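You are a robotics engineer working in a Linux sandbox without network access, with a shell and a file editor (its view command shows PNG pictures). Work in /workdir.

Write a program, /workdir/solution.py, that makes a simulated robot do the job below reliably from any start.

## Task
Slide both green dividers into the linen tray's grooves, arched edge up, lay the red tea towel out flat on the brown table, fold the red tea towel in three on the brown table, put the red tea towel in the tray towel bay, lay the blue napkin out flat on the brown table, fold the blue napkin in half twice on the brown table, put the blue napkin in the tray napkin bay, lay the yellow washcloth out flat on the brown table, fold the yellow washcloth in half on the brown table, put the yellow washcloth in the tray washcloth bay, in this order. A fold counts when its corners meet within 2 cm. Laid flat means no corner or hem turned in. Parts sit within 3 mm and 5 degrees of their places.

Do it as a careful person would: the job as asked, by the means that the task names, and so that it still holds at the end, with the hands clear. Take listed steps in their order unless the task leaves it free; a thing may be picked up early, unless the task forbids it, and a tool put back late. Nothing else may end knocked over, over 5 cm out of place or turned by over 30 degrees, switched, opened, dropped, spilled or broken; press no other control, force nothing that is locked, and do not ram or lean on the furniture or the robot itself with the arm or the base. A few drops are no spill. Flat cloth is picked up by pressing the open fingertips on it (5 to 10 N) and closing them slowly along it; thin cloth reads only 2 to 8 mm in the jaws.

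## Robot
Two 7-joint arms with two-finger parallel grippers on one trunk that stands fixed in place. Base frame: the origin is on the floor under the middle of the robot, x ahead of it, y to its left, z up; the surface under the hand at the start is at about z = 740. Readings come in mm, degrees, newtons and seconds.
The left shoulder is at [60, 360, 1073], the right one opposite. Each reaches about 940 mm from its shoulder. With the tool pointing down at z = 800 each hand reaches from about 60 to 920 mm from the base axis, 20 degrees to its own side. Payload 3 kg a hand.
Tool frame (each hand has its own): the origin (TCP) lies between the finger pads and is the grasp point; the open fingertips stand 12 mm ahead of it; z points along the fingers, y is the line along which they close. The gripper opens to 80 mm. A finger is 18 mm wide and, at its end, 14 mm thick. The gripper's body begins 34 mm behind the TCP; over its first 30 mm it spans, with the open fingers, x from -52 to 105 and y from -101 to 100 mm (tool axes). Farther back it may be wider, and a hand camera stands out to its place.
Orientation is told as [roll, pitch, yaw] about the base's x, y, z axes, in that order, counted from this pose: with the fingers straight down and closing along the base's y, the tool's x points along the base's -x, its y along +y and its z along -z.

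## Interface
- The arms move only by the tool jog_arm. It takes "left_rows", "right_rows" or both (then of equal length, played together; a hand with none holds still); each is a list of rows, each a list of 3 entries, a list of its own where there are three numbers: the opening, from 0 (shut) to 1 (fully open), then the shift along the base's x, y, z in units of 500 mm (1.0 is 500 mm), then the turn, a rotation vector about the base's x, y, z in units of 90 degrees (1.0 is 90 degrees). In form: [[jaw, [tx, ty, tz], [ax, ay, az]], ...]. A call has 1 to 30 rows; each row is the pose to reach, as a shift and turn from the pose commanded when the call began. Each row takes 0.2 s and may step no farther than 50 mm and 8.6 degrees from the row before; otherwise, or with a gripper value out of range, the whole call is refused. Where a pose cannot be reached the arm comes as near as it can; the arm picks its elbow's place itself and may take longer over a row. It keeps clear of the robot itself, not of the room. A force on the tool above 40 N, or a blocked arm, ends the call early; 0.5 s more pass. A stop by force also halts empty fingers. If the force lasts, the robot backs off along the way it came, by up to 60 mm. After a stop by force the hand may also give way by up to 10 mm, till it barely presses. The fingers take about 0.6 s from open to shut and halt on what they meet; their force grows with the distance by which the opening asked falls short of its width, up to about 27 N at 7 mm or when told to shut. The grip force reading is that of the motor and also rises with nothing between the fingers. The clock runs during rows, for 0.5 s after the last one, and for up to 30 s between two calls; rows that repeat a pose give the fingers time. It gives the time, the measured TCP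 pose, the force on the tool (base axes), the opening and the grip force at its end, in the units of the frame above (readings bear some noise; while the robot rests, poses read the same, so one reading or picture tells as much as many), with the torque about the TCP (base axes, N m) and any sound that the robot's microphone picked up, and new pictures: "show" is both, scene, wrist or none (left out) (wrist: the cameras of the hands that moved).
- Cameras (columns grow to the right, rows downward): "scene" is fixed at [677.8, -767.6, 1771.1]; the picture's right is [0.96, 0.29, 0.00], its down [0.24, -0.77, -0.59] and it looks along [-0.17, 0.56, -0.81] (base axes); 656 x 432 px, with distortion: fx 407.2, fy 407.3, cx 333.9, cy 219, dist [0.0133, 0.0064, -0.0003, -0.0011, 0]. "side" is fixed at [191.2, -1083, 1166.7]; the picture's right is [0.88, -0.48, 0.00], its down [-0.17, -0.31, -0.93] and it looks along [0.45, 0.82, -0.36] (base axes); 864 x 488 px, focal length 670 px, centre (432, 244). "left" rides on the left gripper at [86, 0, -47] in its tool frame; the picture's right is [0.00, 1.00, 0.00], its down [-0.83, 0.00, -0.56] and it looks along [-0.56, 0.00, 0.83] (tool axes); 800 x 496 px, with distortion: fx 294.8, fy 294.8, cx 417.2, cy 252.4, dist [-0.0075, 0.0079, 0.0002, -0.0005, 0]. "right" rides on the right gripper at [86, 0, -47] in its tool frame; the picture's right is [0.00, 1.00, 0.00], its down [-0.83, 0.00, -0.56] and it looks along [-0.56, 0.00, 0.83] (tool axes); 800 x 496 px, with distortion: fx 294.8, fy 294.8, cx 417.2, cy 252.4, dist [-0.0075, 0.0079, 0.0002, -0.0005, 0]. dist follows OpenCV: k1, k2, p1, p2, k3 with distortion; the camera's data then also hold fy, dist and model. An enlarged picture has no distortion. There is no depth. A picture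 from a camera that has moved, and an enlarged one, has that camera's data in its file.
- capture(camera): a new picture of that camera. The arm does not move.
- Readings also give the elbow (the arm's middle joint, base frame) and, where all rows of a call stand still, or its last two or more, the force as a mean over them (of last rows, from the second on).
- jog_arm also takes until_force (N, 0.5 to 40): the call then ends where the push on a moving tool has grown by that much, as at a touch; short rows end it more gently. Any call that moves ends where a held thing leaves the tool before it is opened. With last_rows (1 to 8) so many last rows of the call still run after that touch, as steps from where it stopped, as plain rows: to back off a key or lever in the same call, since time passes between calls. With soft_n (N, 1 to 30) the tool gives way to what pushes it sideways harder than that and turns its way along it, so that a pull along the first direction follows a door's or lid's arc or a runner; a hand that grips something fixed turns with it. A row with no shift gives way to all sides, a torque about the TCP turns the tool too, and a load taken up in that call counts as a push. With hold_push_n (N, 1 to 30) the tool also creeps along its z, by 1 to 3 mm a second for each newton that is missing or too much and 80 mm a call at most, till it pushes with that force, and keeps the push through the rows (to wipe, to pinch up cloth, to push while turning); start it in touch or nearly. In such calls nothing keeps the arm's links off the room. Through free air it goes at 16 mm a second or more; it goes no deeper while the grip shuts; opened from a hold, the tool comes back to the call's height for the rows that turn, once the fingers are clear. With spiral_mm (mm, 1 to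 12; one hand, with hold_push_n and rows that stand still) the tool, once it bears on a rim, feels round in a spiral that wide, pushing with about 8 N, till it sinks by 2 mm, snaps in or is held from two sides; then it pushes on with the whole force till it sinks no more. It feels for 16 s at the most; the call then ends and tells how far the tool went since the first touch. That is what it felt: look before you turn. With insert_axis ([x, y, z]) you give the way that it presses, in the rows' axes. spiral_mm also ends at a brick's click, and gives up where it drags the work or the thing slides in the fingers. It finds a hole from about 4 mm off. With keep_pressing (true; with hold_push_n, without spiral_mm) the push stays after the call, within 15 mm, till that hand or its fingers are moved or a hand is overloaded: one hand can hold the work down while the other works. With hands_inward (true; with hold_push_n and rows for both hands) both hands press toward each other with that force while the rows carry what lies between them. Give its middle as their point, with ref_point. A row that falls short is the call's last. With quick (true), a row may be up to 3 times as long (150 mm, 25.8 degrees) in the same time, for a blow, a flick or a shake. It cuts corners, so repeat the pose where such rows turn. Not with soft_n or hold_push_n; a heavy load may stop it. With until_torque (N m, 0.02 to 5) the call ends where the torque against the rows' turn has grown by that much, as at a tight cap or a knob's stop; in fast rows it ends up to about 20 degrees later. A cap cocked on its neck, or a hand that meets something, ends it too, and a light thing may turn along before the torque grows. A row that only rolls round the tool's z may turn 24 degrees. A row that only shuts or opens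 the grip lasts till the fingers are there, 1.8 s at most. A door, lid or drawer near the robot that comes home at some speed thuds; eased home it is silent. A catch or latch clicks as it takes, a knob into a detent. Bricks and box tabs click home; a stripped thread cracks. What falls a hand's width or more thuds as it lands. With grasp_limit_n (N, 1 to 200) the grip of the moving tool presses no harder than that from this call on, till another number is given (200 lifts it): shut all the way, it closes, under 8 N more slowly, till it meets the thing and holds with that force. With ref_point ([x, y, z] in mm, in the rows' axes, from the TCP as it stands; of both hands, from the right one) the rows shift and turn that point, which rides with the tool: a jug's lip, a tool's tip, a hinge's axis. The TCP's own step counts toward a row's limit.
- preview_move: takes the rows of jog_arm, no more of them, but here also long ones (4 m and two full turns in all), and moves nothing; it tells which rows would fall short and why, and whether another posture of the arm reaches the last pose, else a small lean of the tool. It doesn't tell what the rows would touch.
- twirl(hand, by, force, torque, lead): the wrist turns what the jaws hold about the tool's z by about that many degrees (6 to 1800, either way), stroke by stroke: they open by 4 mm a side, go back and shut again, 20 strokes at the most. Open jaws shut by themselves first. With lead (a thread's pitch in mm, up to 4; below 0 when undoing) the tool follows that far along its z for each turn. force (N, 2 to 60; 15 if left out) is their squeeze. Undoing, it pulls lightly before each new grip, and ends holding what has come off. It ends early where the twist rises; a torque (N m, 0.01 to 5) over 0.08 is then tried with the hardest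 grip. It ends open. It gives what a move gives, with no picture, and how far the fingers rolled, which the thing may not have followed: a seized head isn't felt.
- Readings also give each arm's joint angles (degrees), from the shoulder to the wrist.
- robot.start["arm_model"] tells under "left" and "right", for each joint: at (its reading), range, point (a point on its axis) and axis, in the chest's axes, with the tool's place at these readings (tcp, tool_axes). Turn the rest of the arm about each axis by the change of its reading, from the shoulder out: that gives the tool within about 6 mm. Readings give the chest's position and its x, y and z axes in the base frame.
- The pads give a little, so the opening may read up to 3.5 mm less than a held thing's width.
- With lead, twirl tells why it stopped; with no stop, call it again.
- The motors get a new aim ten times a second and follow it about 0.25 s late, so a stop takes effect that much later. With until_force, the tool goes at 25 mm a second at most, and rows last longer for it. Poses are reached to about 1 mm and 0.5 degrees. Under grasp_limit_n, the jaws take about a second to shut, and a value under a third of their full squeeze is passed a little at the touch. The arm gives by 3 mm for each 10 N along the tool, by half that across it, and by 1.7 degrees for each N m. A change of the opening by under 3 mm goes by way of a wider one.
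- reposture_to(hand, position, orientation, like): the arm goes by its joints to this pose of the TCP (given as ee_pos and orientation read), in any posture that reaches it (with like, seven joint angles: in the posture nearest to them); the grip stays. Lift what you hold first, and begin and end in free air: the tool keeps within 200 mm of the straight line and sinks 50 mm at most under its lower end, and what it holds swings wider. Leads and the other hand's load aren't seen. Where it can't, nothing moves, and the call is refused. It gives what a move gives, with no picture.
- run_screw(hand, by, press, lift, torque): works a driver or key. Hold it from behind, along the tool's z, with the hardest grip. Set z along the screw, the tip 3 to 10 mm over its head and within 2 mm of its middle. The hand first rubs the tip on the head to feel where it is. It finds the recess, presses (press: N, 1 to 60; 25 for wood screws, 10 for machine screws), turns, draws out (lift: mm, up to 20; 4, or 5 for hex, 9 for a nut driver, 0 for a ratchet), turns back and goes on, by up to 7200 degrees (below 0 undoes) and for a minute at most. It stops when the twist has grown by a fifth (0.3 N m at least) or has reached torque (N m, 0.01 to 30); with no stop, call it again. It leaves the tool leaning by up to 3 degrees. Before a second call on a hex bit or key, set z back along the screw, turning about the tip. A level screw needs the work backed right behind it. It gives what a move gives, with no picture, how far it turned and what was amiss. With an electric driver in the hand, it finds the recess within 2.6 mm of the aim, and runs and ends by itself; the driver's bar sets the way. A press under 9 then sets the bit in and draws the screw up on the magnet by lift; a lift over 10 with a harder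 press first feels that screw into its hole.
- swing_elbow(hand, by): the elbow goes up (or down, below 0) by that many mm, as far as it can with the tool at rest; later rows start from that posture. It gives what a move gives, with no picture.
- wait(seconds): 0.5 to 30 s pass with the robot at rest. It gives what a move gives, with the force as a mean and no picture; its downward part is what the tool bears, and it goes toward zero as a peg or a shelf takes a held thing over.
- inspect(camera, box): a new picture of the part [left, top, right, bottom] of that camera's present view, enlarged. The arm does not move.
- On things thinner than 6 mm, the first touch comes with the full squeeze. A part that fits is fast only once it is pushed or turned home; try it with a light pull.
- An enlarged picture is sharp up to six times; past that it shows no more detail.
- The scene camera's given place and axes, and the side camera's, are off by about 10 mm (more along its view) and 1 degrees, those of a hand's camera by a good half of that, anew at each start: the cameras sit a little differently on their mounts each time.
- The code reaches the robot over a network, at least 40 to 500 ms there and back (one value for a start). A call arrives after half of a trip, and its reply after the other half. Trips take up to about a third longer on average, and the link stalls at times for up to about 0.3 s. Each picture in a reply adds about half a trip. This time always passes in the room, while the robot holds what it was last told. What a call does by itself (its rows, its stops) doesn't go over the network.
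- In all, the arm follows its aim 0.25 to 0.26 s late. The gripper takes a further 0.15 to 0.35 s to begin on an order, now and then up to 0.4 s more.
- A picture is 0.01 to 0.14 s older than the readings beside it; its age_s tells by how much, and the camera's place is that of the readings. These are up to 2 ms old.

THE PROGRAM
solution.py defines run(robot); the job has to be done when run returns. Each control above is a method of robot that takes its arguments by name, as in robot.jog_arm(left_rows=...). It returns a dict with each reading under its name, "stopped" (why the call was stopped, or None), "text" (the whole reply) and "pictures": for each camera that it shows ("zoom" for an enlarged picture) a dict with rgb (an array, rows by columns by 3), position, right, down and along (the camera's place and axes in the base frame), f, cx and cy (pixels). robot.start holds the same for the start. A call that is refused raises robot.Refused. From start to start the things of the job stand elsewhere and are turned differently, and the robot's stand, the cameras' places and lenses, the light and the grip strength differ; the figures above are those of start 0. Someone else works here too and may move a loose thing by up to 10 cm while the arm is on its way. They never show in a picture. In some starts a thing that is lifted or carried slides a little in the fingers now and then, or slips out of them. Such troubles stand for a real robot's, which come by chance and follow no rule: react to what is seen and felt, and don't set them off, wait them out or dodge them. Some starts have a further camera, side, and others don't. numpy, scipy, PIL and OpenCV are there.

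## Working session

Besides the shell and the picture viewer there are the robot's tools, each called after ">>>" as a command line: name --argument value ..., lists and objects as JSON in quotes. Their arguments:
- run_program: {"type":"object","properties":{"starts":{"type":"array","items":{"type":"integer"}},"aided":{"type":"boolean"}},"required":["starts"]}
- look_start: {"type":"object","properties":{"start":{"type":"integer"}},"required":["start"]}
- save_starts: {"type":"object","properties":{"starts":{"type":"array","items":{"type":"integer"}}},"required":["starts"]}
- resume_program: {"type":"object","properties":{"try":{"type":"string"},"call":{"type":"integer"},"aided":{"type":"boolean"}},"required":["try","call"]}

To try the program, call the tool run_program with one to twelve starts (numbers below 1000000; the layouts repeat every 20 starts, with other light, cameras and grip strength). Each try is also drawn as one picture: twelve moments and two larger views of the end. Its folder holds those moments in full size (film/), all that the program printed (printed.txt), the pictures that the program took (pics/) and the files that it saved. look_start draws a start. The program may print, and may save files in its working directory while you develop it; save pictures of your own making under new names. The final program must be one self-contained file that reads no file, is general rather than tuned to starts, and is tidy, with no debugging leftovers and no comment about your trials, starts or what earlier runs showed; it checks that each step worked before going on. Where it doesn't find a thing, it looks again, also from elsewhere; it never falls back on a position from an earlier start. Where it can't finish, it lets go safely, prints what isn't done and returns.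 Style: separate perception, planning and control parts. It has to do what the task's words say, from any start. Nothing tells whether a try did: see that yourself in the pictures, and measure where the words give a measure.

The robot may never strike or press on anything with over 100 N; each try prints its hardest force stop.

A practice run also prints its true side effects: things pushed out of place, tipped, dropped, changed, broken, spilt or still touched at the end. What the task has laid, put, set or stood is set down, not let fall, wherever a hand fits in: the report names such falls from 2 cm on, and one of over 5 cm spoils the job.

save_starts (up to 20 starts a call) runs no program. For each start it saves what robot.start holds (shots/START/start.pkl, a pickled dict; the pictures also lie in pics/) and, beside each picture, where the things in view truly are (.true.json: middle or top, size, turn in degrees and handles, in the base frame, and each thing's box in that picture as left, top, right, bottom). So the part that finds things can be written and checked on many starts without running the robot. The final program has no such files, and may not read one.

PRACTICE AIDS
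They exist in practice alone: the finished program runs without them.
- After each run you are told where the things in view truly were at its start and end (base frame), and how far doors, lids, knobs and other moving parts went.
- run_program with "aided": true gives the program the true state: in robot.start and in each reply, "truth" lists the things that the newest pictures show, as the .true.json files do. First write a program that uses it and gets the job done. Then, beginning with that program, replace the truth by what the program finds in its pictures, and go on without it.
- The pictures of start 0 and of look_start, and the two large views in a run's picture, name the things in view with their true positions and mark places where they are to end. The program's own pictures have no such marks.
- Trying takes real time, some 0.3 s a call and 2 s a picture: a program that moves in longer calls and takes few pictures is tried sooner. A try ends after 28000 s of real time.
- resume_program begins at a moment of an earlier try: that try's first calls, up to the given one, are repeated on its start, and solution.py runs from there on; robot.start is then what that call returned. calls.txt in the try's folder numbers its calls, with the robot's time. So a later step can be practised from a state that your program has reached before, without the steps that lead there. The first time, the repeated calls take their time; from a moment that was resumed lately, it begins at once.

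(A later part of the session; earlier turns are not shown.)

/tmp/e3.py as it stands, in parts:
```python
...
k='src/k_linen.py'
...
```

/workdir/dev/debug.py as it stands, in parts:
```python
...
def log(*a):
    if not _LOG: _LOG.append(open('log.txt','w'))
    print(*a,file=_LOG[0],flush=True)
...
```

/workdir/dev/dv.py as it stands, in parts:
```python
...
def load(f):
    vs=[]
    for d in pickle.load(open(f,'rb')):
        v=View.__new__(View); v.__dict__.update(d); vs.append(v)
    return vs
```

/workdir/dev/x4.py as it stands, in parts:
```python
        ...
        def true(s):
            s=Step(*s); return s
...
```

```bash
cd /workdir; cat src/g_arms.py; cat dev/ev.py; cat dev/sheet.py; cat dev/debug.py; ls runs | tail -5; ls runs/025* | head -30
```

```text
# ======================================================================================
# Control: the arms
# ======================================================================================

Step = namedtuple("Step", "at axes opening", defaults=(None, None, None))
FLYING_Z = NOMINAL_TABLE + 140


def between(a, b, share):
    change = Rotation.from_matrix(b.axes @ a.axes.T).as_rotvec()
    return Pose(a.at + share * (b.at - a.at),
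                Rotation.from_rotvec(share * change).as_matrix() @ a.axes)


def raised(pose, by):
    return Pose(pose.at + by * UP, pose.axes)


class Arms:
    """Moves the hands through poses in the base frame and takes their pictures."""

    def __init__(self, robot):
        self.robot, self.reading = robot, robot.start
        self.aim = {hand: self.pose(hand) for hand in HANDS}
        self.opening = {hand: FULL_OPENING for hand in HANDS}
        self.mount = {hand: np.zeros(6) for hand in HANDS}

    def pose(self, hand):
        roll, pitch, yaw = self.reading[hand + "_orientation"]
        return Pose(vec(*self.reading[hand + "_ee_pos"]), tool(yaw, pitch, roll))

    def width(self, hand):
        return self.reading[hand + "_gripper_width"]

    def force(self, hand):
        return vec(*self.reading[hand + "_contact_force"])

    @staticmethod
    def blend(hand, start, goal, share):
        """The pose part of the way, turning through the wrist's range and not past its stop."""
        spin = twist(hand, goal) - twist(hand, start)
        spin += easy_yaw(hand, goal.at) - easy_yaw(hand, start.at)
        pose = between(start, Pose(goal.at, turn(UP, -spin) @ goal.axes), share)
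        return within_reach(hand, Pose(pose.at, turn(UP, share * spin) @ pose.axes))

    def rows(self, paths, step):
        """For each hand, a pose and an opening per row; the hands pass their steps together."""
        rows = {hand: [(self.aim[hand], self.opening[hand])] for hand in paths}
        for steps in zip(*paths.values()):
            legs, count = {}, 1
            for hand, (at, axes, opening) in zip(paths, (Step(*s) for s in steps)):
                start, before = rows[hand][-1]
                goal = Pose(start.at if at is None else at, start.axes if axes is None else axes)
                way = [self.blend(hand, start, goal, share) for share in np.linspace(0, 1, 21)]
                for a, b in zip(way, way[1:]):
                    count = max(count, math.ceil(20 * size(b.at - a.at) / step),
                                math.ceil(20 * angle_of(b.axes @ a.axes.T) / 8.3))
                legs[hand] = (start, goal, before if opening is None else opening)
            for hand, (start, goal, opening) in legs.items():
                for k in range(1, count + 1):
                    pose, last = self.blend(hand, start, goal, k / count), rows[hand][-1][0]
                    parts = math.ceil(size(pose.at - last.at) / 49.5)
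                    rows[hand].append((pose if parts < 2 else between(last, pose, 1 / parts), opening))
        return {hand: hand_rows[1:] for hand, hand_rows in rows.items()}

    def orders(self, rows):
        """The rows as the robot takes them: shifts and turns from the present aim."""
        return {hand + "_rows": [
            [opening / FULL_OPENING, ((pose.at - self.aim[hand].at) / 500).tolist(),
             (Rotation.from_matrix(pose.axes @ self.aim[hand].axes.T).as_rotvec(True) / 90).tolist()]
            for pose, opening in hand_rows] for hand, hand_rows in rows.items()}

    def can_move(self, paths):
        """Asks the robot whether it would get through these steps."""
        rows = {hand: r[::-math.ceil(len(r) / 30)][::-1] for hand, r in self.rows(paths, 48).items()}
        try:
            return "fall short" not in self.robot.preview_move(**self.orders(rows))["text"]
        except self.robot.Refused:
            return True

    def move(self, paths, step=48, hold=0, **options):
        """Runs each hand's list of steps; False if the robot ended the move early."""
        rows = {hand: r + r[-1:] * hold for hand, r in self.rows(paths, step).items()}
        for first in range(0, max(map(len, rows.values())), 30):
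            part = {hand: r[first:first + 30] for hand, r in rows.items()}
            orders = self.orders(part)
            for hand in rows:
                self.aim[hand], self.opening[hand] = part[hand][-1]
            self.reading = self.robot.jog_arm(**orders, **options)
            yielding = "hold_push_n" in options or "soft_n" in options
            astray = any(size(self.pose(hand).at - self.aim[hand].at) > 9 for hand in rows)
            failed = bool(self.reading["stopped"]) or astray and not yielding
            if failed:
                break
        for hand in rows:
            # Rows count from the commanded pose, which the robot does not tell: estimate it.
            self.aim[hand] = between(self.aim[hand], self.pose(hand), 1 if failed or yielding else 0.6)
        return not failed

    def fly(self, hand, pose):
        """Takes a hand through free air by its joints, so that its elbow stays up and off the wall."""
        pose, start = within_reach(hand, pose), self.robot.start
        if size(self.aim[hand].at - pose.at) < 8 and angle_of(self.aim[hand].axes @ pose.axes.T) < 3:
            return True
        if self.aim[hand].at[2] < FLYING_Z - 20:
            self.rise([hand], FLYING_Z - self.aim[hand].at[2])
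        posture = upright_posture(start["arm_model"][hand], vec(*start["chest position"]), hand, pose)
        angles = Rotation.from_matrix(pose.axes @ tool().T).as_euler("xyz", degrees=True)
        try:
            self.reading = self.robot.reposture_to(hand=hand, position=pose.at.tolist(),
                                                   orientation=angles.tolist(), like=posture.tolist())
        except self.robot.Refused:
            return False
        self.aim[hand] = self.pose(hand)
        return size(self.aim[hand].at - pose.at) < 10

    def go(self, hand, pose=None, opening=None, **options):
        return self.move({hand: [Step(*(pose or (None, None)), opening)]}, **options)

    def rise(self, hands, by, **options):
        return self.move({hand: [raised(self.aim[hand], by)] for hand in hands}, **options)

    def settle(self, hand, pose, within=0.8):
        """Repeats an order till the hand stands where it is wanted."""
        for _ in range(4):
            now = self.pose(hand)
            if size(now.at - pose.at) < within and angle_of(now.axes @ pose.axes.T) < 0.4 * within:
                break
            self.go(hand, pose, hold=1)

    def push_down(self, hand, force, rows, **options):
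        """Lets the hand sink till it bears on something with this force."""
        return self.go(hand, hold=rows, hold_push_n=force, insert_axis=[0, 0, -1], **options)

    def picture(self, hand, box=None):
        reply = (self.robot.inspect(camera=hand, box=box) if box
                 else self.robot.capture(camera=hand))
        return next(iter(reply["pictures"].values()))

    def view(self, hand, zoom=None):
        """The hand camera's present view; with zoom, the half width of a box about its middle."""
        box = None
        if zoom:
            camera = self.robot.start["pictures"][hand]
            x, y, half = camera["cx"], camera["cy"], zoom * camera["f"]
            bottom = min(y + 0.62 * half, y + 0.37 * camera["f"])
            box = [int(x - half), max(int(bottom - 1.24 * half), 0), int(x + half), int(bottom)]
        return View(self.picture(hand, box), self.mount[hand])

    def view_from(self, hand, pose, zoom=None):
        self.fly(hand, pose)
        self.go(hand, pose, FULL_OPENING, hold=1)
        return self.view(hand, zoom)

import sys,re
r=sys.argv[1]
for s in sys.argv[2:]:
    out=[];t=0; txt=open(f'/workdir/runs/{r}_start{s}/log.txt').read()
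    for l in txt[txt.find('\nscene'):].split('\n'):
        l=l.strip()
        if l.startswith('LOOK'):
            m=re.match(r'LOOK (\w)\w+ area (\S+)',l); out.append(f'{m[1]}{float(m[2])*100:.0f}')
        elif l.startswith('PINCH'):
            w=l.split(); out.append({'make_fold':'F','make_stow':'G','spread':'S','trail':'T','shift':'sh'}.get(w[1],w[1])+('X' if w[2]=='False' else '')+(''.join(w[3:]) if w[2]=='False' or 'make' in w[1] else ''))
        elif 'REFUSED' in l: out.append('ref')
        elif 'STOP' in l and 'changed by' not in l: out.append('!'+l.split()[0]+('force' if 'limit' in l else '' if 'left the' in l else 'block' if 'blocked' in l else '?'))
        elif l.startswith('NOTE') and not re.match(r'NOTE (mid|drape|lay_in|BAY \w+ None)',l): out.append('{'+(l[5:] if l[5:7]=='T ' else re.sub(r'\[.*','',l[5:])).replace('True','Y').replace('False','N').replace('yellow ','').replace('blue ','').replace('red ','')+'}')
        elif 'Unfinished:' in l or 'Error' in l: out.append('<'+l[-40:].replace('Unfinished: ','')+'>')
        m=re.search(r' t=([\d.]+)',l)
        if m: t=m[1]
    print(s+':',' '.join(out),'t='+t)
import sys,glob,cv2,numpy as np,os
# sheet.py out cols width patterns...
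out,cols,w=sys.argv[1],int(sys.argv[2]),int(sys.argv[3]); fs=[f for p in sys.argv[4:] for f in sorted(glob.glob(p))]
ims=[]
for f in fs:
    im=cv2.imread(f); im=cv2.resize(im,(w,int(im.shape[0]*w/im.shape[1])),interpolation=cv2.INTER_AREA)
    lab=os.path.basename(os.path.dirname(f)).split('start')[-1]+' '+os.path.basename(f)[:-4]
    cv2.putText(im,lab,(3,14),0,0.45,(0,0,0),3); cv2.putText(im,lab,(3,14),0,0.45,(255,255,255),1); ims.append(im)
H=max(i.shape[0] for i in ims); ims=[np.pad(i,((0,H-i.shape[0]),(0,0),(0,0))) for i in ims]
while len(ims)%cols: ims.append(ims[0]*0)
cv2.imwrite(out,np.vstack([np.hstack(ims[i:i+cols]) for i in range(0,len(ims),cols)])); print(len(fs))
# ---- dev harness
import pickle, sys, traceback, os
np.set_printoptions(precision=1,suppress=True,linewidth=200)
_LOG=[]
def log(*a):
    if not _LOG: _LOG.append(open('log.txt','w'))
    print(*a,file=_LOG[0],flush=True)
class Spy:
    def __init__(s,r): s.r=r; s.start=r.start; s.Refused=r.Refused; s.n=0; s.T={}
    def __getattr__(s,name):
        def f(**kw):
            try: r=getattr(s.r,name)(**kw); s.n+=1
            except s.Refused as e: log('   REFUSED',name,str(e)[:200]); raise
            for t in r.get('truth') or []: s.T[t['name']]=t
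            who=[]; fr=sys._getframe(1)
            while fr and len(who)<2:
                c=fr.f_code.co_name
                if c not in ('move','go','rise','view','picture','view_from','f','<listcomp>','<dictcomp>') and not c.startswith('_'): who.append(c)
                fr=fr.f_back
            if 'left_ee_pos' in r:
                hs=[h for h in HANDS if h+'_rows' in kw] or HANDS
                log(f"[{s.n}] {'<'.join(who)} t={r['t']:.1f}",*[k[:4] for k in kw if 'rows' not in k],('STOP '+r['stopped'][8:100]) if r['stopped'] else '',*[f"{h[0]}:{r[h+'_ee_pos']}{r[h+'_orientation']} F{np.array(r[h+'_contact_force'])} w{r[h+'_gripper_width']} J{[round(a) for a in r[h+'_joint angles']]} E{[round(a) for a in r[h+'_elbow']]}".replace(', ',',') for h in hs],*[(k+str(r[k]))[:150] for k in r if 'reach' in k or 'sound' in k or 'short' in k])
            else: log(f"[{s.n}] {name} {'<'.join(who)}")
            return r
        return f
def which(robot):
    return min(KEYS,key=lambda k:size(vec(*KEYS[k])-robot.start['right_ee_pos'][:2]))
def wrap(owner,name,after):
    g=owner[name] if isinstance(owner,dict) else getattr(owner,name)
    def _w(*a,**k):
        r=g(*a,**k); after(r,*a,**k); return r
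    if isinstance(owner,dict): owner[name]=_w
    else: setattr(owner,name,_w)
SPY=[]
def dump(name,x): pickle.dump(x,open(f'{name}{SPY[0].n:03d}.pkl','wb'))
def _fd(r,views,z):
    for p in r: log('    DIV',p.at,'yaw %.1f'%((heading(p.axes[:,1]))%180-90),'arch',p.axes[:,2]*57.3)
wrap(globals(),'find_dividers',_fd)
wrap(globals(),'fit_tray',lambda r,*a: log('    TRAY',r and (r.middle,round(r.angle,2))))
_run=run
def run(robot):
    s=Spy(robot); SPY.append(s)
    try: EXP(s,which(robot)) if 'EXP' in globals() else _run(s)
    except Exception: log(traceback.format_exc()); print(traceback.format_exc()[-300:])
025_start5
025_start6
025_start7
025_start8
025_start9
runs/025_start0:
calls.txt
f175_shut_l.jpg
f175_shut_r.jpg
f187_shut_l.jpg
f187_shut_r.jpg
f321_shut_l.jpg
f321_shut_r.jpg
f333_shut_l.jpg
f333_shut_r.jpg
film
film.png
log.txt
o070r.jpg
o080b.jpg
o091y.jpg
o101b.jpg
o113b.jpg
o128b.jpg
o143b.jpg
o157b.jpg
o171b.jpg
o183b.jpg
o195b.jpg
o197b.jpg
o208b.jpg
o217b.jpg
o226b.jpg
o237b.jpg
o248b.jpg
```

```bash
cd /workdir; ls runs/025_start8 | tr '\n' ' '; python3 dev/sheet.py v/a.png 3 640 'runs/025_start8/c*b*.jpg' 'runs/025_start8/b*b.jpg' 'runs/025_start7/c*_b*.jpg' 'runs/025_start7/b*b.jpg'
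```

```text
b196r.jpg b337b.jpg bay196r.pkl bay337b.pkl c175_rF_l.jpg c175_rF_l.pkl c178_rF_r.jpg c178_rF_r.pkl c199_rS0_r.jpg c199_rS0_r.pkl c202_rS1_r.jpg c202_rS1_r.pkl c303_bF_r.jpg c303_bF_r.pkl c340_bS0_r.jpg c340_bS0_r.pkl c343_bS1_r.jpg c343_bS1_r.pkl calls.txt f186_shut_l.jpg f186_shut_r.jpg f187_layhang_l.jpg f187_layhang_r.jpg f189_laydown_l.jpg f189_laydown_r.jpg f290_shut_l.jpg f290_shut_r.jpg f292_drahang_l.jpg f292_drahang_r.jpg f293_dralaid_l.jpg f293_dralaid_r.jpg f310_shut_r.jpg f328_shut_r.jpg f329_layhang_r.jpg f331_laydown_r.jpg film film.png log.txt o069b.jpg o079r.jpg o090y.jpg o100r.jpg o115r.jpg o130r.jpg o143r.jpg o157r.jpg o172r.jpg o206b.jpg o217b.jpg o228b.jpg o243b.jpg o258b.jpg o272b.jpg o286b.jpg o300b.jpg o321b.jpg p069.pkl p079.pkl p090.pkl p100.pkl p115.pkl p130.pkl p143.pkl p157.pkl p172.pkl p206.pkl p217.pkl p228.pkl p243.pkl p258.pkl p272.pkl p286.pkl p300.pkl p321.pkl pics printed.txt solution.py 8
```

View /workdir/v/a.png

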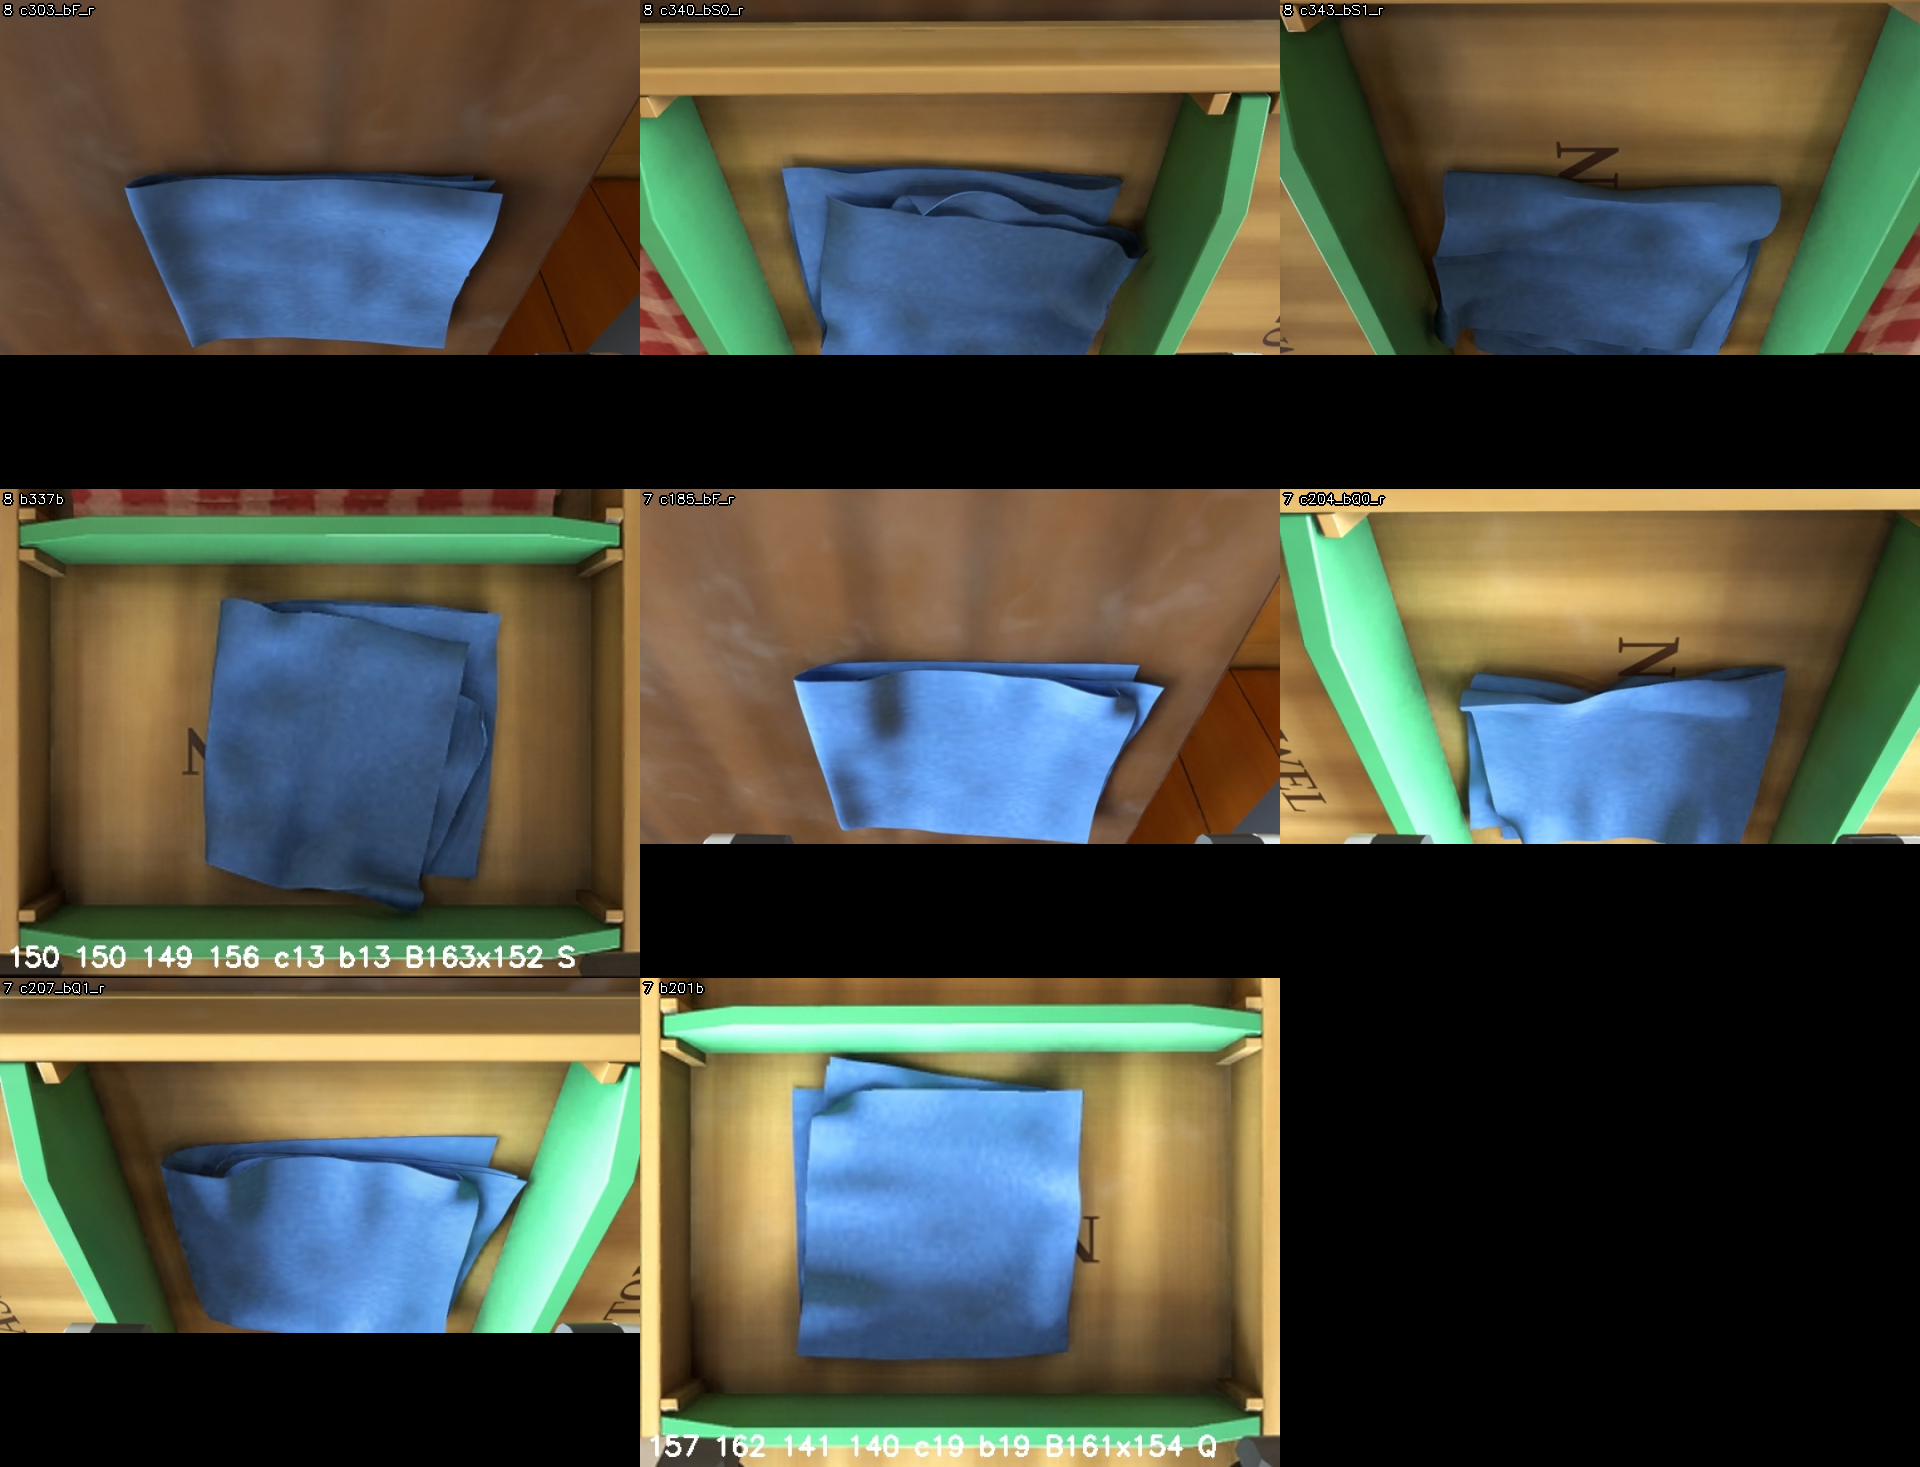

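```bash
cd /workdir; cat > /tmp/s1.py <<'E'
import re,pickle,cv2,numpy as np,glob,os
ims=[]
for s in range(12):
    d=f'runs/025_start{s}'; L=open(d+'/log.txt').read().split('\n'); n=0
    for i,l in enumerate(L):
        m=re.match(r'\[(\d+)\]',l)
        if m: n=int(m[1])
        if l.startswith('NOTE FOLD blue 2 True'):
            png,origin,seen,col,nx,wy=pickle.load(open(f'{d}/p{n:03d}.pkl','rb'))
            im=cv2.imdecode(png,1)[:,:,::-1].astype(float); b=(im[...,0]>im[...,2]*1.2)
            from scipy import ndimage
            lab,c=ndimage.label(b); k=1+np.argmax(np.bincount(lab.ravel())[1:]); ys,xs=np.nonzero(lab==k); cy,cx=int(ys.mean()),int(xs.mean())
            h,w=(95,165) if np.ptp(xs)>np.ptp(ys) else (165,95)
            c=im[cy-h:cy+h,cx-w:cx+w]
            if h>w: c=np.rot90(c)
            g=c[...,0]; g=np.clip(128+6*(g-cv2.GaussianBlur(g,(0,0),4))*150/np.median(g),0,255).astype(np.uint8)
            g=cv2.resize(g,None,fx=1.9,fy=1.9,interpolation=cv2.INTER_CUBIC); cv2.putText(g,f'{s} {n} '+l[21:50],(40,180),0,.55,255,2); ims.append(g)
while len(ims)%3: ims.append(ims[0]*0)
cv2.imwrite('v/a.png',np.vstack([np.hstack(ims[i:i+3]) for i in range(0,len(ims),3)]))
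E
python3 /tmp/s1.py; python3 dev/ev.py 025 0 1 3 4 9 11
```

```text
0: {VAR S} r21 sh b39 T y42 sh b37 SX[0.0,3.3] b36 S b59 S b103 S b104 {FLAT 295 293 295 294 c5 b5 B302x297 t=401} F[2.4,2.0] b54 {FOLD 2 Y 151 298 148 301 c6 b7 B305x152 t=448} {slide 1.75} FX[2.1,2.1] b53 FX[2.3,2.0] b50 {FOLD 4 N 147 296 150 272 c16 b15 B293x156 t=511} b50 T b28 TX[0.0] b27 TX[0.0] b27 T b44 T b31 T b36 S b59 S b102 S b103 {FLAT 295 293 295 287 c4 b4 B298x299 t=838} F[2.4,2.4] b54 {FOLD 2 Y 148 299 149 298 c3 b3 B303x151 t=884} {slide 1.75} FX[1.5,2.1] b52 FX[1.9,1.9] b52 {FOLD 4 N 148 300 149 285 c7 b7 B299x155 t=946} b52 T b32 T b32 ref S b46 S <shed: the blue napkin would not lie flat> t=1109.4
1: {VAR A} r21 sh b39 T y41 sh b35 SX[0.1,2.9] b35 S b68 S b100 S b103 {FLAT 294 288 294 293 c4 b3 B294x299 t=397} F[2.6,2.1] b53 {FOLD 2 Y 147 297 149 295 c5 b4 B301x150 t=442} {slide 1.75} FX[2.2,8.2] b52 FX[3.3,2.2] b51 {FOLD 4 N 146 295 149 280 c11 b10 B299x154 t=503} b51 T b23 T b58 S b72 S b101 S b100 {FLAT 289 286 293 287 c5 b5 B295x296 t=702} F[1.9,2.1] b52 {FOLD 2 Y 145 300 147 294 c10 b12 B302x150 t=744} {slide 1.75} FX[2.8,2.2] b51 {FOLD 4 N 148 299 147 281 c14 b12 B299x152 t=773} b51 T b25 T b21 T b24 T b27 T b40 T b36 S b54 T b58 S <shed: the blue napkin would not lie flat> t=1098.5
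3: {VAR S} r20 sh b39 T y41 sh b35 S b80 S b103 {FLAT 292 294 296 290 c5 b6 B296x298 t=329} F[2.3,2.1] b53 {FOLD 2 Y 148 296 146 297 c5 b6 B303x151 t=377} {slide 1.1} FX[2.4,1.8] b53 FX[2.3,2.2] b52 {FOLD 4 N 148 298 148 284 c7 b8 B298x156 t=437} b52 T b27 T b37 S b55 T b49 S b58 S b104 {FLAT 292 295 296 295 c7 b6 B298x298 t=692} F[2.1,2.2] b53 {FOLD 2 Y 148 296 150 297 c3 b4 B303x151 t=745} {slide 1.1} FX[2.4,1.8] b53 FX[2.2,1.9] b52 {FOLD 4 N 149 294 149 283 c7 b5 B296x155 t=804} b52 T b27 TX[0.6] b27 T b24 T b44 ![340] S b54 S b100 S b99 S <shed: the blue napkin would not lie flat> t=1126.5
4: {VAR P} r20 sh b39 TX[0.6] b39 T y42 sh b58 S b53 S b103 S b103 S b100 S b98 {FLAT 300 279 281 282 c10 b14 B295x298 t=516} F[1.7,2.1] b51 {FOLD 2 Y 150 291 145 286 c10 b7 B297x150 t=567} {slide 2.3} FX[1.7,1.9] b50 {FOLD 4 N 151 292 142 272 c13 b13 B296x156 t=601} b50 T b31 ![224]force TX[0.0] b31 ref ref T b74 S b66 S b101 S b100 S b103 S b102 S b102 {FLAT 296 287 294 286 c6 b7 B294x299 t=1006} F[2.6,2.4] b52 {FOLD 2 Y 149 299 146 296 c21 b23 B303x150 t=1059} {slide 2.3} b52 {FOLD 4 N 149 300 146 296 c22 b22 B304x151 t=1062} b52 T <shed: the blue napkin would not lie flat> t=1091.9
9: {VAR P} r20 sh b39 T y41 sh b51 S b100 S b101 S b102 S b100 S b103 {FLAT 295 294 294 293 c7 b6 B298x298 t=479} F[1.8,1.8] b53 {FOLD 2 Y 150 296 146 298 c9 b7 B304x151 t=528} {slide 2.3} FX[2.1,1.8] b52 FX[2.7,2.2] b51 {FOLD 4 N 150 293 146 279 c13 b12 B292x158 t=592} b51 T b26 T b47 ref S b44 T b42 S b49 S b98 S b101 {FLAT 290 289 291 293 c7 b8 B300x294 t=885} F[2.0,2.1] b53 {FOLD 2 Y 146 295 150 299 c8 b8 B304x151 t=932} {slide 2.3} FX[2.2,1.8] b51 FX[2.2,2.1] b50 {FOLD 4 N 144 292 149 278 c12 b12 B295x156 t=999} b50 T b27 T b43 S <shed: the blue napkin would not lie flat> t=1120.2
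11: {VAR Q} r20 sh b39 T y41 sh b40 ref S b60 S b99 {FLAT 289 282 284 291 c3 b6 B297x295 t=313} F[2.1,2.1] b52 {FOLD 2 Y 147 295 145 298 c4 b4 B302x149 t=353} {slide 1.75} FX[2.4,2.0] b52 FX[2.2,2.1] b52 {FOLD 4 N 148 297 146 284 c9 b7 B297x154 t=413} b52 T b27 T b39 ref S b51 S b51 T b40 ![242] S b75 S b102 {FLAT 294 293 290 291 c4 b4 B296x296 t=683} F[2.3,2.1] b52 {FOLD 2 Y 147 292 149 297 c3 b4 B302x150 t=730} {slide 1.75} FX[2.4,2.4] b51 {FOLD 4 N 147 293 148 284 c9 b9 B293x153 t=760} b51 T b26 T <nfinished: the blue napkin was not found> t=863.0
```

View /workdir/v/a.png

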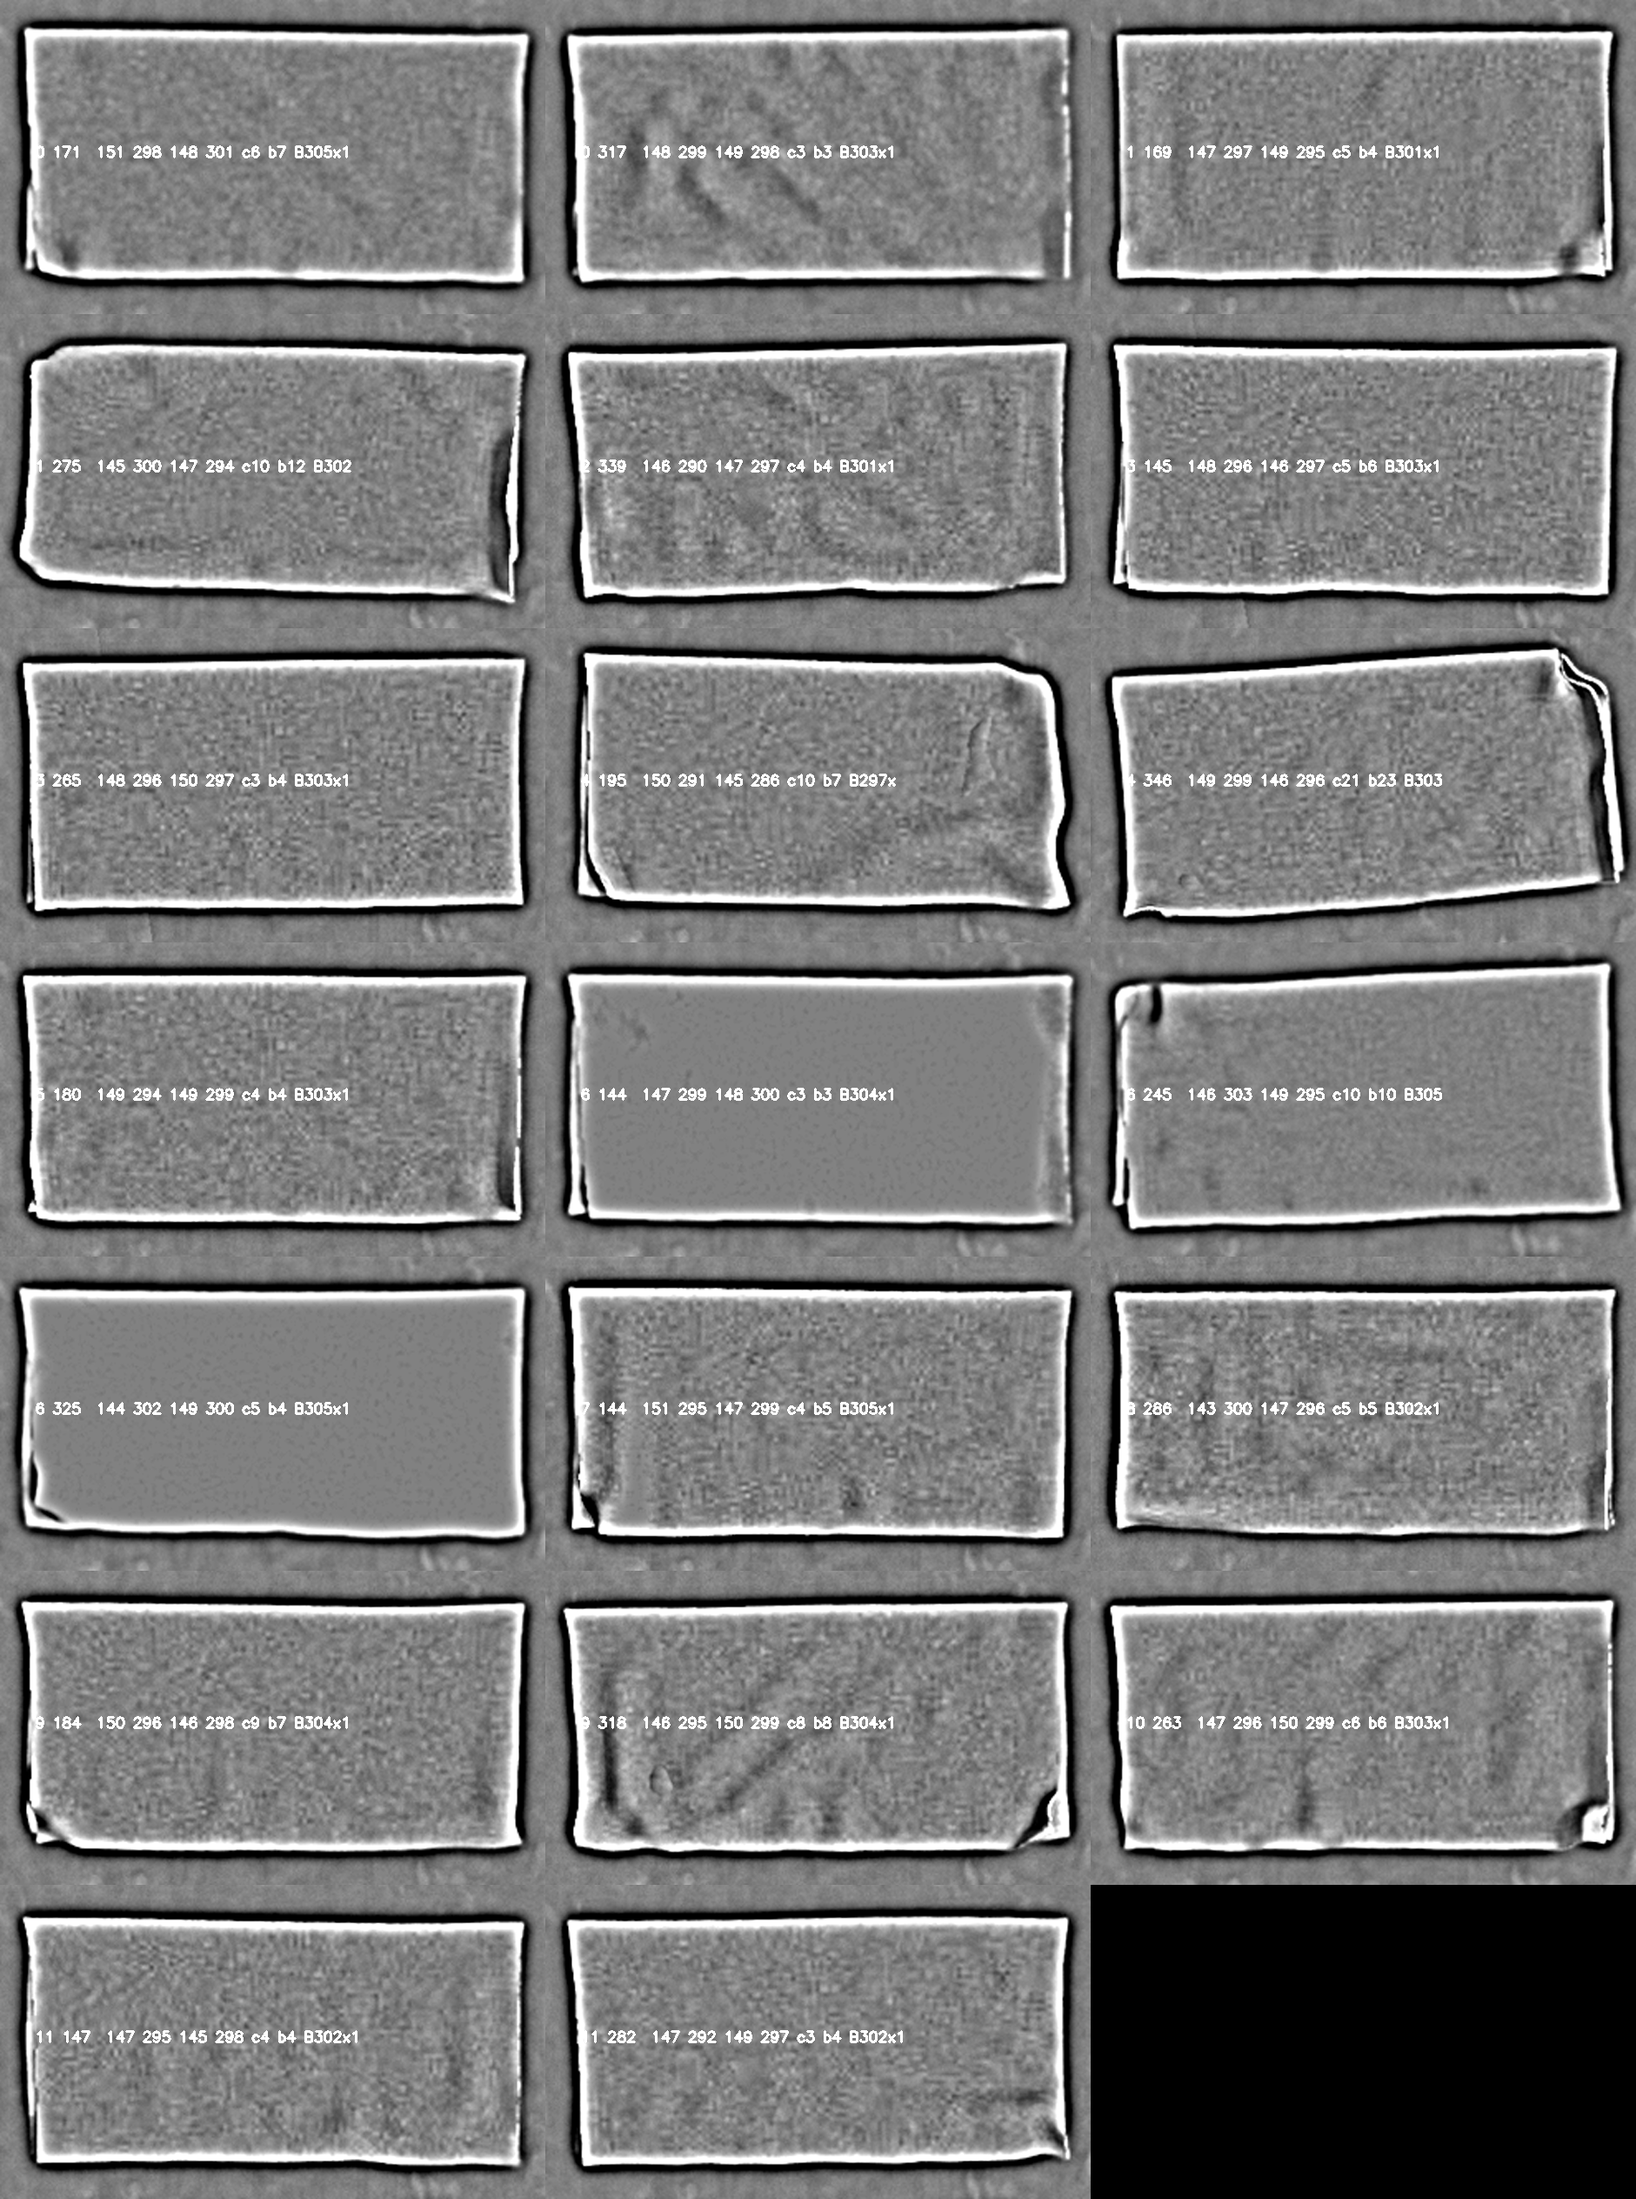

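```bash
cd /workdir; cat /tmp/d5.py; cat dev/dry.py | head -70; grep -n "rest_y\|rest_at" src/*.py; grep -n "def viewpoint" -A22 src/e_plan.py; python3 - <<'E'
import json,glob,numpy as np
for s in range(20):
    T={}
    for f in glob.glob(f'/workdir/shots/{s}/**/*.true.json',recursive=True):
        j=json.load(open(f))
        for t in (j if isinstance(j,list) else j.get('things',[])): T[t['name']]=t
    if s==0: print({k:v for k,v in T.items() if 'div' in k or 'rest' in k})
    print(s,[(k[:9],[round(x) for x in (v.get('middle') or v.get('top'))[:2]],v.get('turn')) for k,v in T.items() if 'rest' in k or 'divider' in k])
E
```

```text
exec(open('/workdir/dev/dry.py').read())
O={k:(c,dict(c.__dict__)) for k,c in (('L',Linen),('H',ClothHands))}
for key in (0,1,2,3,4):
    for c,d in O.values():
        for n,f in d.items():
            if callable(f): setattr(c,n,f)
    fk,L=fake(); quick_scene=lambda r:(L.arms,L.scene); state={}
    fk.r.update(left_ft_torque=[0,0,0],right_ft_torque=[0,0,0])
    def lk(s,c):
        tag=LAST.get('tag') or ('B' if not state.get((c,'first')) else None); state[c,'first']=1
        if tag and len(tag)==2 and tag[0] in 'rb': tag={'r':'F3','b':'F4'}[tag[0]]
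        R={('red',None):(355,775,10,262),('red','F3'):(342,482,10,262),('blue',None):(352,642,10,300),('blue','F2'):(410,700,116,266),('blue','F4'):(342,487,-72,72),('yellow',None):(352,612,10,270),('yellow','F2'):(342,476,-130,130)}
        o=rect(*R.get((c.colour,tag),(400,600,50,300))); _looked(o,s,c); return o
    def lb(s,c):
        s.clear_for(['right']); n=state[c]=state.get(c,0)+1
        if n in(1,): return None
        b=s.scene.tray.bay(CLOTHS.index(c)); e=vec(*c.folds[-1].extent)/2
        o=rect(500-e[0],500+e[0],-e[1],e[1]); p=o.plan; p.origin=p.origin+b-(500,0); p.xy=p.xy+b-(500,0); return Outline(p,o.mask)
    SAVE=False; ClothHands.look=lk; ClothHands.look_in_bay=lb; Linen.make_room=lambda s,c:None; LIMIT=5000
    fk.start['pictures']['zoom']=fk.start['pictures']['left']
    EXP(SPY[0],key); print(key,round(fk.r['t']),len(fk.worst),*fk.worst[:14],sep='\n  ')
# dry run of the cloth moves against a perfect fake robot, on a saved outline
import sys,pickle,glob,numpy as np
src=open('/workdir/solution.py').read(); exec(src)
os.chdir('/tmp')
class Fake:
    Refused=Exception
    def __init__(s):
        s.start=pickle.load(open('/workdir/shots/0/start.pkl','rb')); s.r=dict(s.start); s.P={h:Pose(vec(*s.start[h+'_ee_pos']),tool()) for h in HANDS}; s.worst=[]
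    def inspect(s,**kw): return {'pictures':{'zoom':s.start['pictures']['left']}}
    def capture(s,**kw): return s.inspect()
    def preview_move(s,**kw): return {'text':'ok'}
    def reposture_to(s,hand,position,orientation,like):
        r,p,y=orientation; s.P[hand]=Pose(vec(*position),tool(y,p,r)); s.r[hand+'_ee_pos']=position; s.r[hand+'_orientation']=orientation; s.r['t']+=2.5; s.r['stopped']=None
        return dict(s.r)
    def jog_arm(s,**kw):
        n=0
        for h in HANDS:
            rows=kw.get(h+'_rows')
            if not rows: continue
            b=s.P[h]; prev=b; n=len(rows); assert n<=30
            for j,t,a in rows:
                p=Pose(b.at+500*vec(*t),Rotation.from_rotvec(vec(*a)*90,degrees=True).as_matrix()@b.axes)
                assert 0<=j<=1 and size(p.at-prev.at)<=50 and angle_of(p.axes@prev.axes.T)<=8.6,(j,size(p.at-prev.at),angle_of(p.axes@prev.axes.T)); prev=p
                if reach_margin(h,p)<3 or abs(twist(h,p))>158 or wrist_bend(h,p)<3: s.worst.append((sys._getframe(3).f_code.co_name,sys._getframe(4).f_code.co_name,h,p.at.round(),round(reach_margin(h,p)),round(twist(h,p)),round(wrist_bend(h,p))))
            s.P[h]=p; s.r[h+'_ee_pos']=p.at.tolist(); s.r[h+'_orientation']=Rotation.from_matrix(p.axes@np.diag([-1.,1,-1])).as_euler('xyz',degrees=True).tolist(); s.r[h+'_gripper_width']=max(80*j,3)
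        s.r['t']+=0.2*n+0.8; s.r['stopped']=None
        return dict(s.r)

def rect(x0,x1,y0,y1):
    p=Plan.__new__(Plan); p.origin=vec(100,-300); p.cell=1.; st=np.arange(860.); p.xy=p.origin+np.stack(np.meshgrid(st,st,indexing='ij'),-1); p.seen=np.ones((860,860),bool); p.rgb=np.zeros((860,860,3),np.uint8)
    return Outline(p,(p.xy[...,0]>x0)&(p.xy[...,0]<x1)&(p.xy[...,1]>y0)&(p.xy[...,1]<y1))
C={c.colour:c for c in CLOTHS}
def loadp(f):
    png,origin,seen,colour,nx,wy=pickle.load(open(f,'rb'))
    p=Plan.__new__(Plan); p.origin=origin; p.cell=1.; st=np.arange(860.); p.xy=p.origin+np.stack(np.meshgrid(st,st,indexing='ij'),-1)
    p.seen=np.unpackbits(seen)[:860*860].reshape(860,860)>0; p.rgb=cv2.imdecode(png,1)
    x,y=np.moveaxis(p.xy,-1,0); area=(x>nx+3)&(x<nx+690)&(y<wy-4)&(y>-310)
    return p,area,C[colour]
def loado(f):
    p,area,c=loadp(f); m=cloth_mask(p,c.colour,area); return (None if m is None else Outline(p,m)),c
def fake(ry=-30):
    fk=Fake(); sp=Spy(fk); SPY[:]=[sp]; arms=Arms(sp); sc=Scene(arms); sc.table_z,sc.near_x,sc.wall_y,sc.rest_y,sc.tray=740,300,628,ry,Tray((625,-480),0)
    sc.rest_at=vec(700,-142); sc.first_views['left']=View(fk.start['pictures']['left']); return fk,Linen(arms,sc)
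src/f_cloth_plan.py:293:    return [(vec(x, scene.rest_y + 50 + frame.sides[2] / 2), height) for x, height in path]
src/h_scene.py:16:        self.table_z = self.near_x = self.wall_y = self.tray = self.rest_at = self.rest_y = None
src/i_dividers.py:77:                    if self.scene.rest_y is None:
src/i_dividers.py:78:                        self.scene.rest_y = rest_border(found)
src/i_dividers.py:79:                        self.scene.rest_at = np.mean([divider.at[:2] for divider in found], axis=0)
src/j_cloth.py:25:                          np.linalg.norm(plan.xy - self.scene.rest_at, axis=2) < 0.7 * REST_LENGTH)
src/j_cloth.py:180:                    min(scene.rest_y + 50 + breadth / 2, scene.wall_y - 240 - breadth / 2))
78:def viewpoint(target, height, yaw, pitch):
79-    """The tool pose whose camera looks at a target from this height above it."""
80-    axes = tool(yaw, pitch)
81-    along = axes @ CAMERA_ALONG
82-    return Pose(target + along * height / along[2] - axes @ CAMERA_AT, axes)
83-
84-
85-def overhead(hand, target, height, yaw, pitch=32):
86-    """A viewpoint within reach, with the picture's rows level with yaw or its opposite."""
87-    for lower in np.arange(1, 0.5, -0.05):
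88-        for slant, angle in itertools.product((0, 8, 16), (yaw, yaw + 180)):
89-            pose = viewpoint(target, height * lower, angle, pitch - slant)
90-            if feasible(hand, pose):
91-                return pose
92-    return viewpoint(target, height, yaw, pitch)
93-
94-
95-def compose(a, b):
96-    return Pose(a.at + a.axes @ b.at, a.axes @ b.axes)
97-
98-
99-def inverse(pose):
100-    return Pose(-pose.axes.T @ pose.at, pose.axes.T)
{'tray divider': {'name': 'tray divider', 'centre': [827.0, -142.0, 771.0], 'size': [10.0, 292.0, 52.0], 'yaw': 1.0, 'tilt': 0, 'foot_top_z': [745.0, 797.0], 'box': [100, 285, 290, 312]}, 'slotted rest': {'name': 'slotted rest', 'centre': [803.0, -142.0, 750.0], 'size': [180.0, 80.0, 20.0], 'yaw': -89.0, 'tilt': 0, 'foot_top_z': [740.0, 760.0], 'box': [125, 255, 255, 291]}}Traceback (most recent call last):
  File "<stdin>", line 8, in <module>
TypeError: 'NoneType' object is not subscriptable
```

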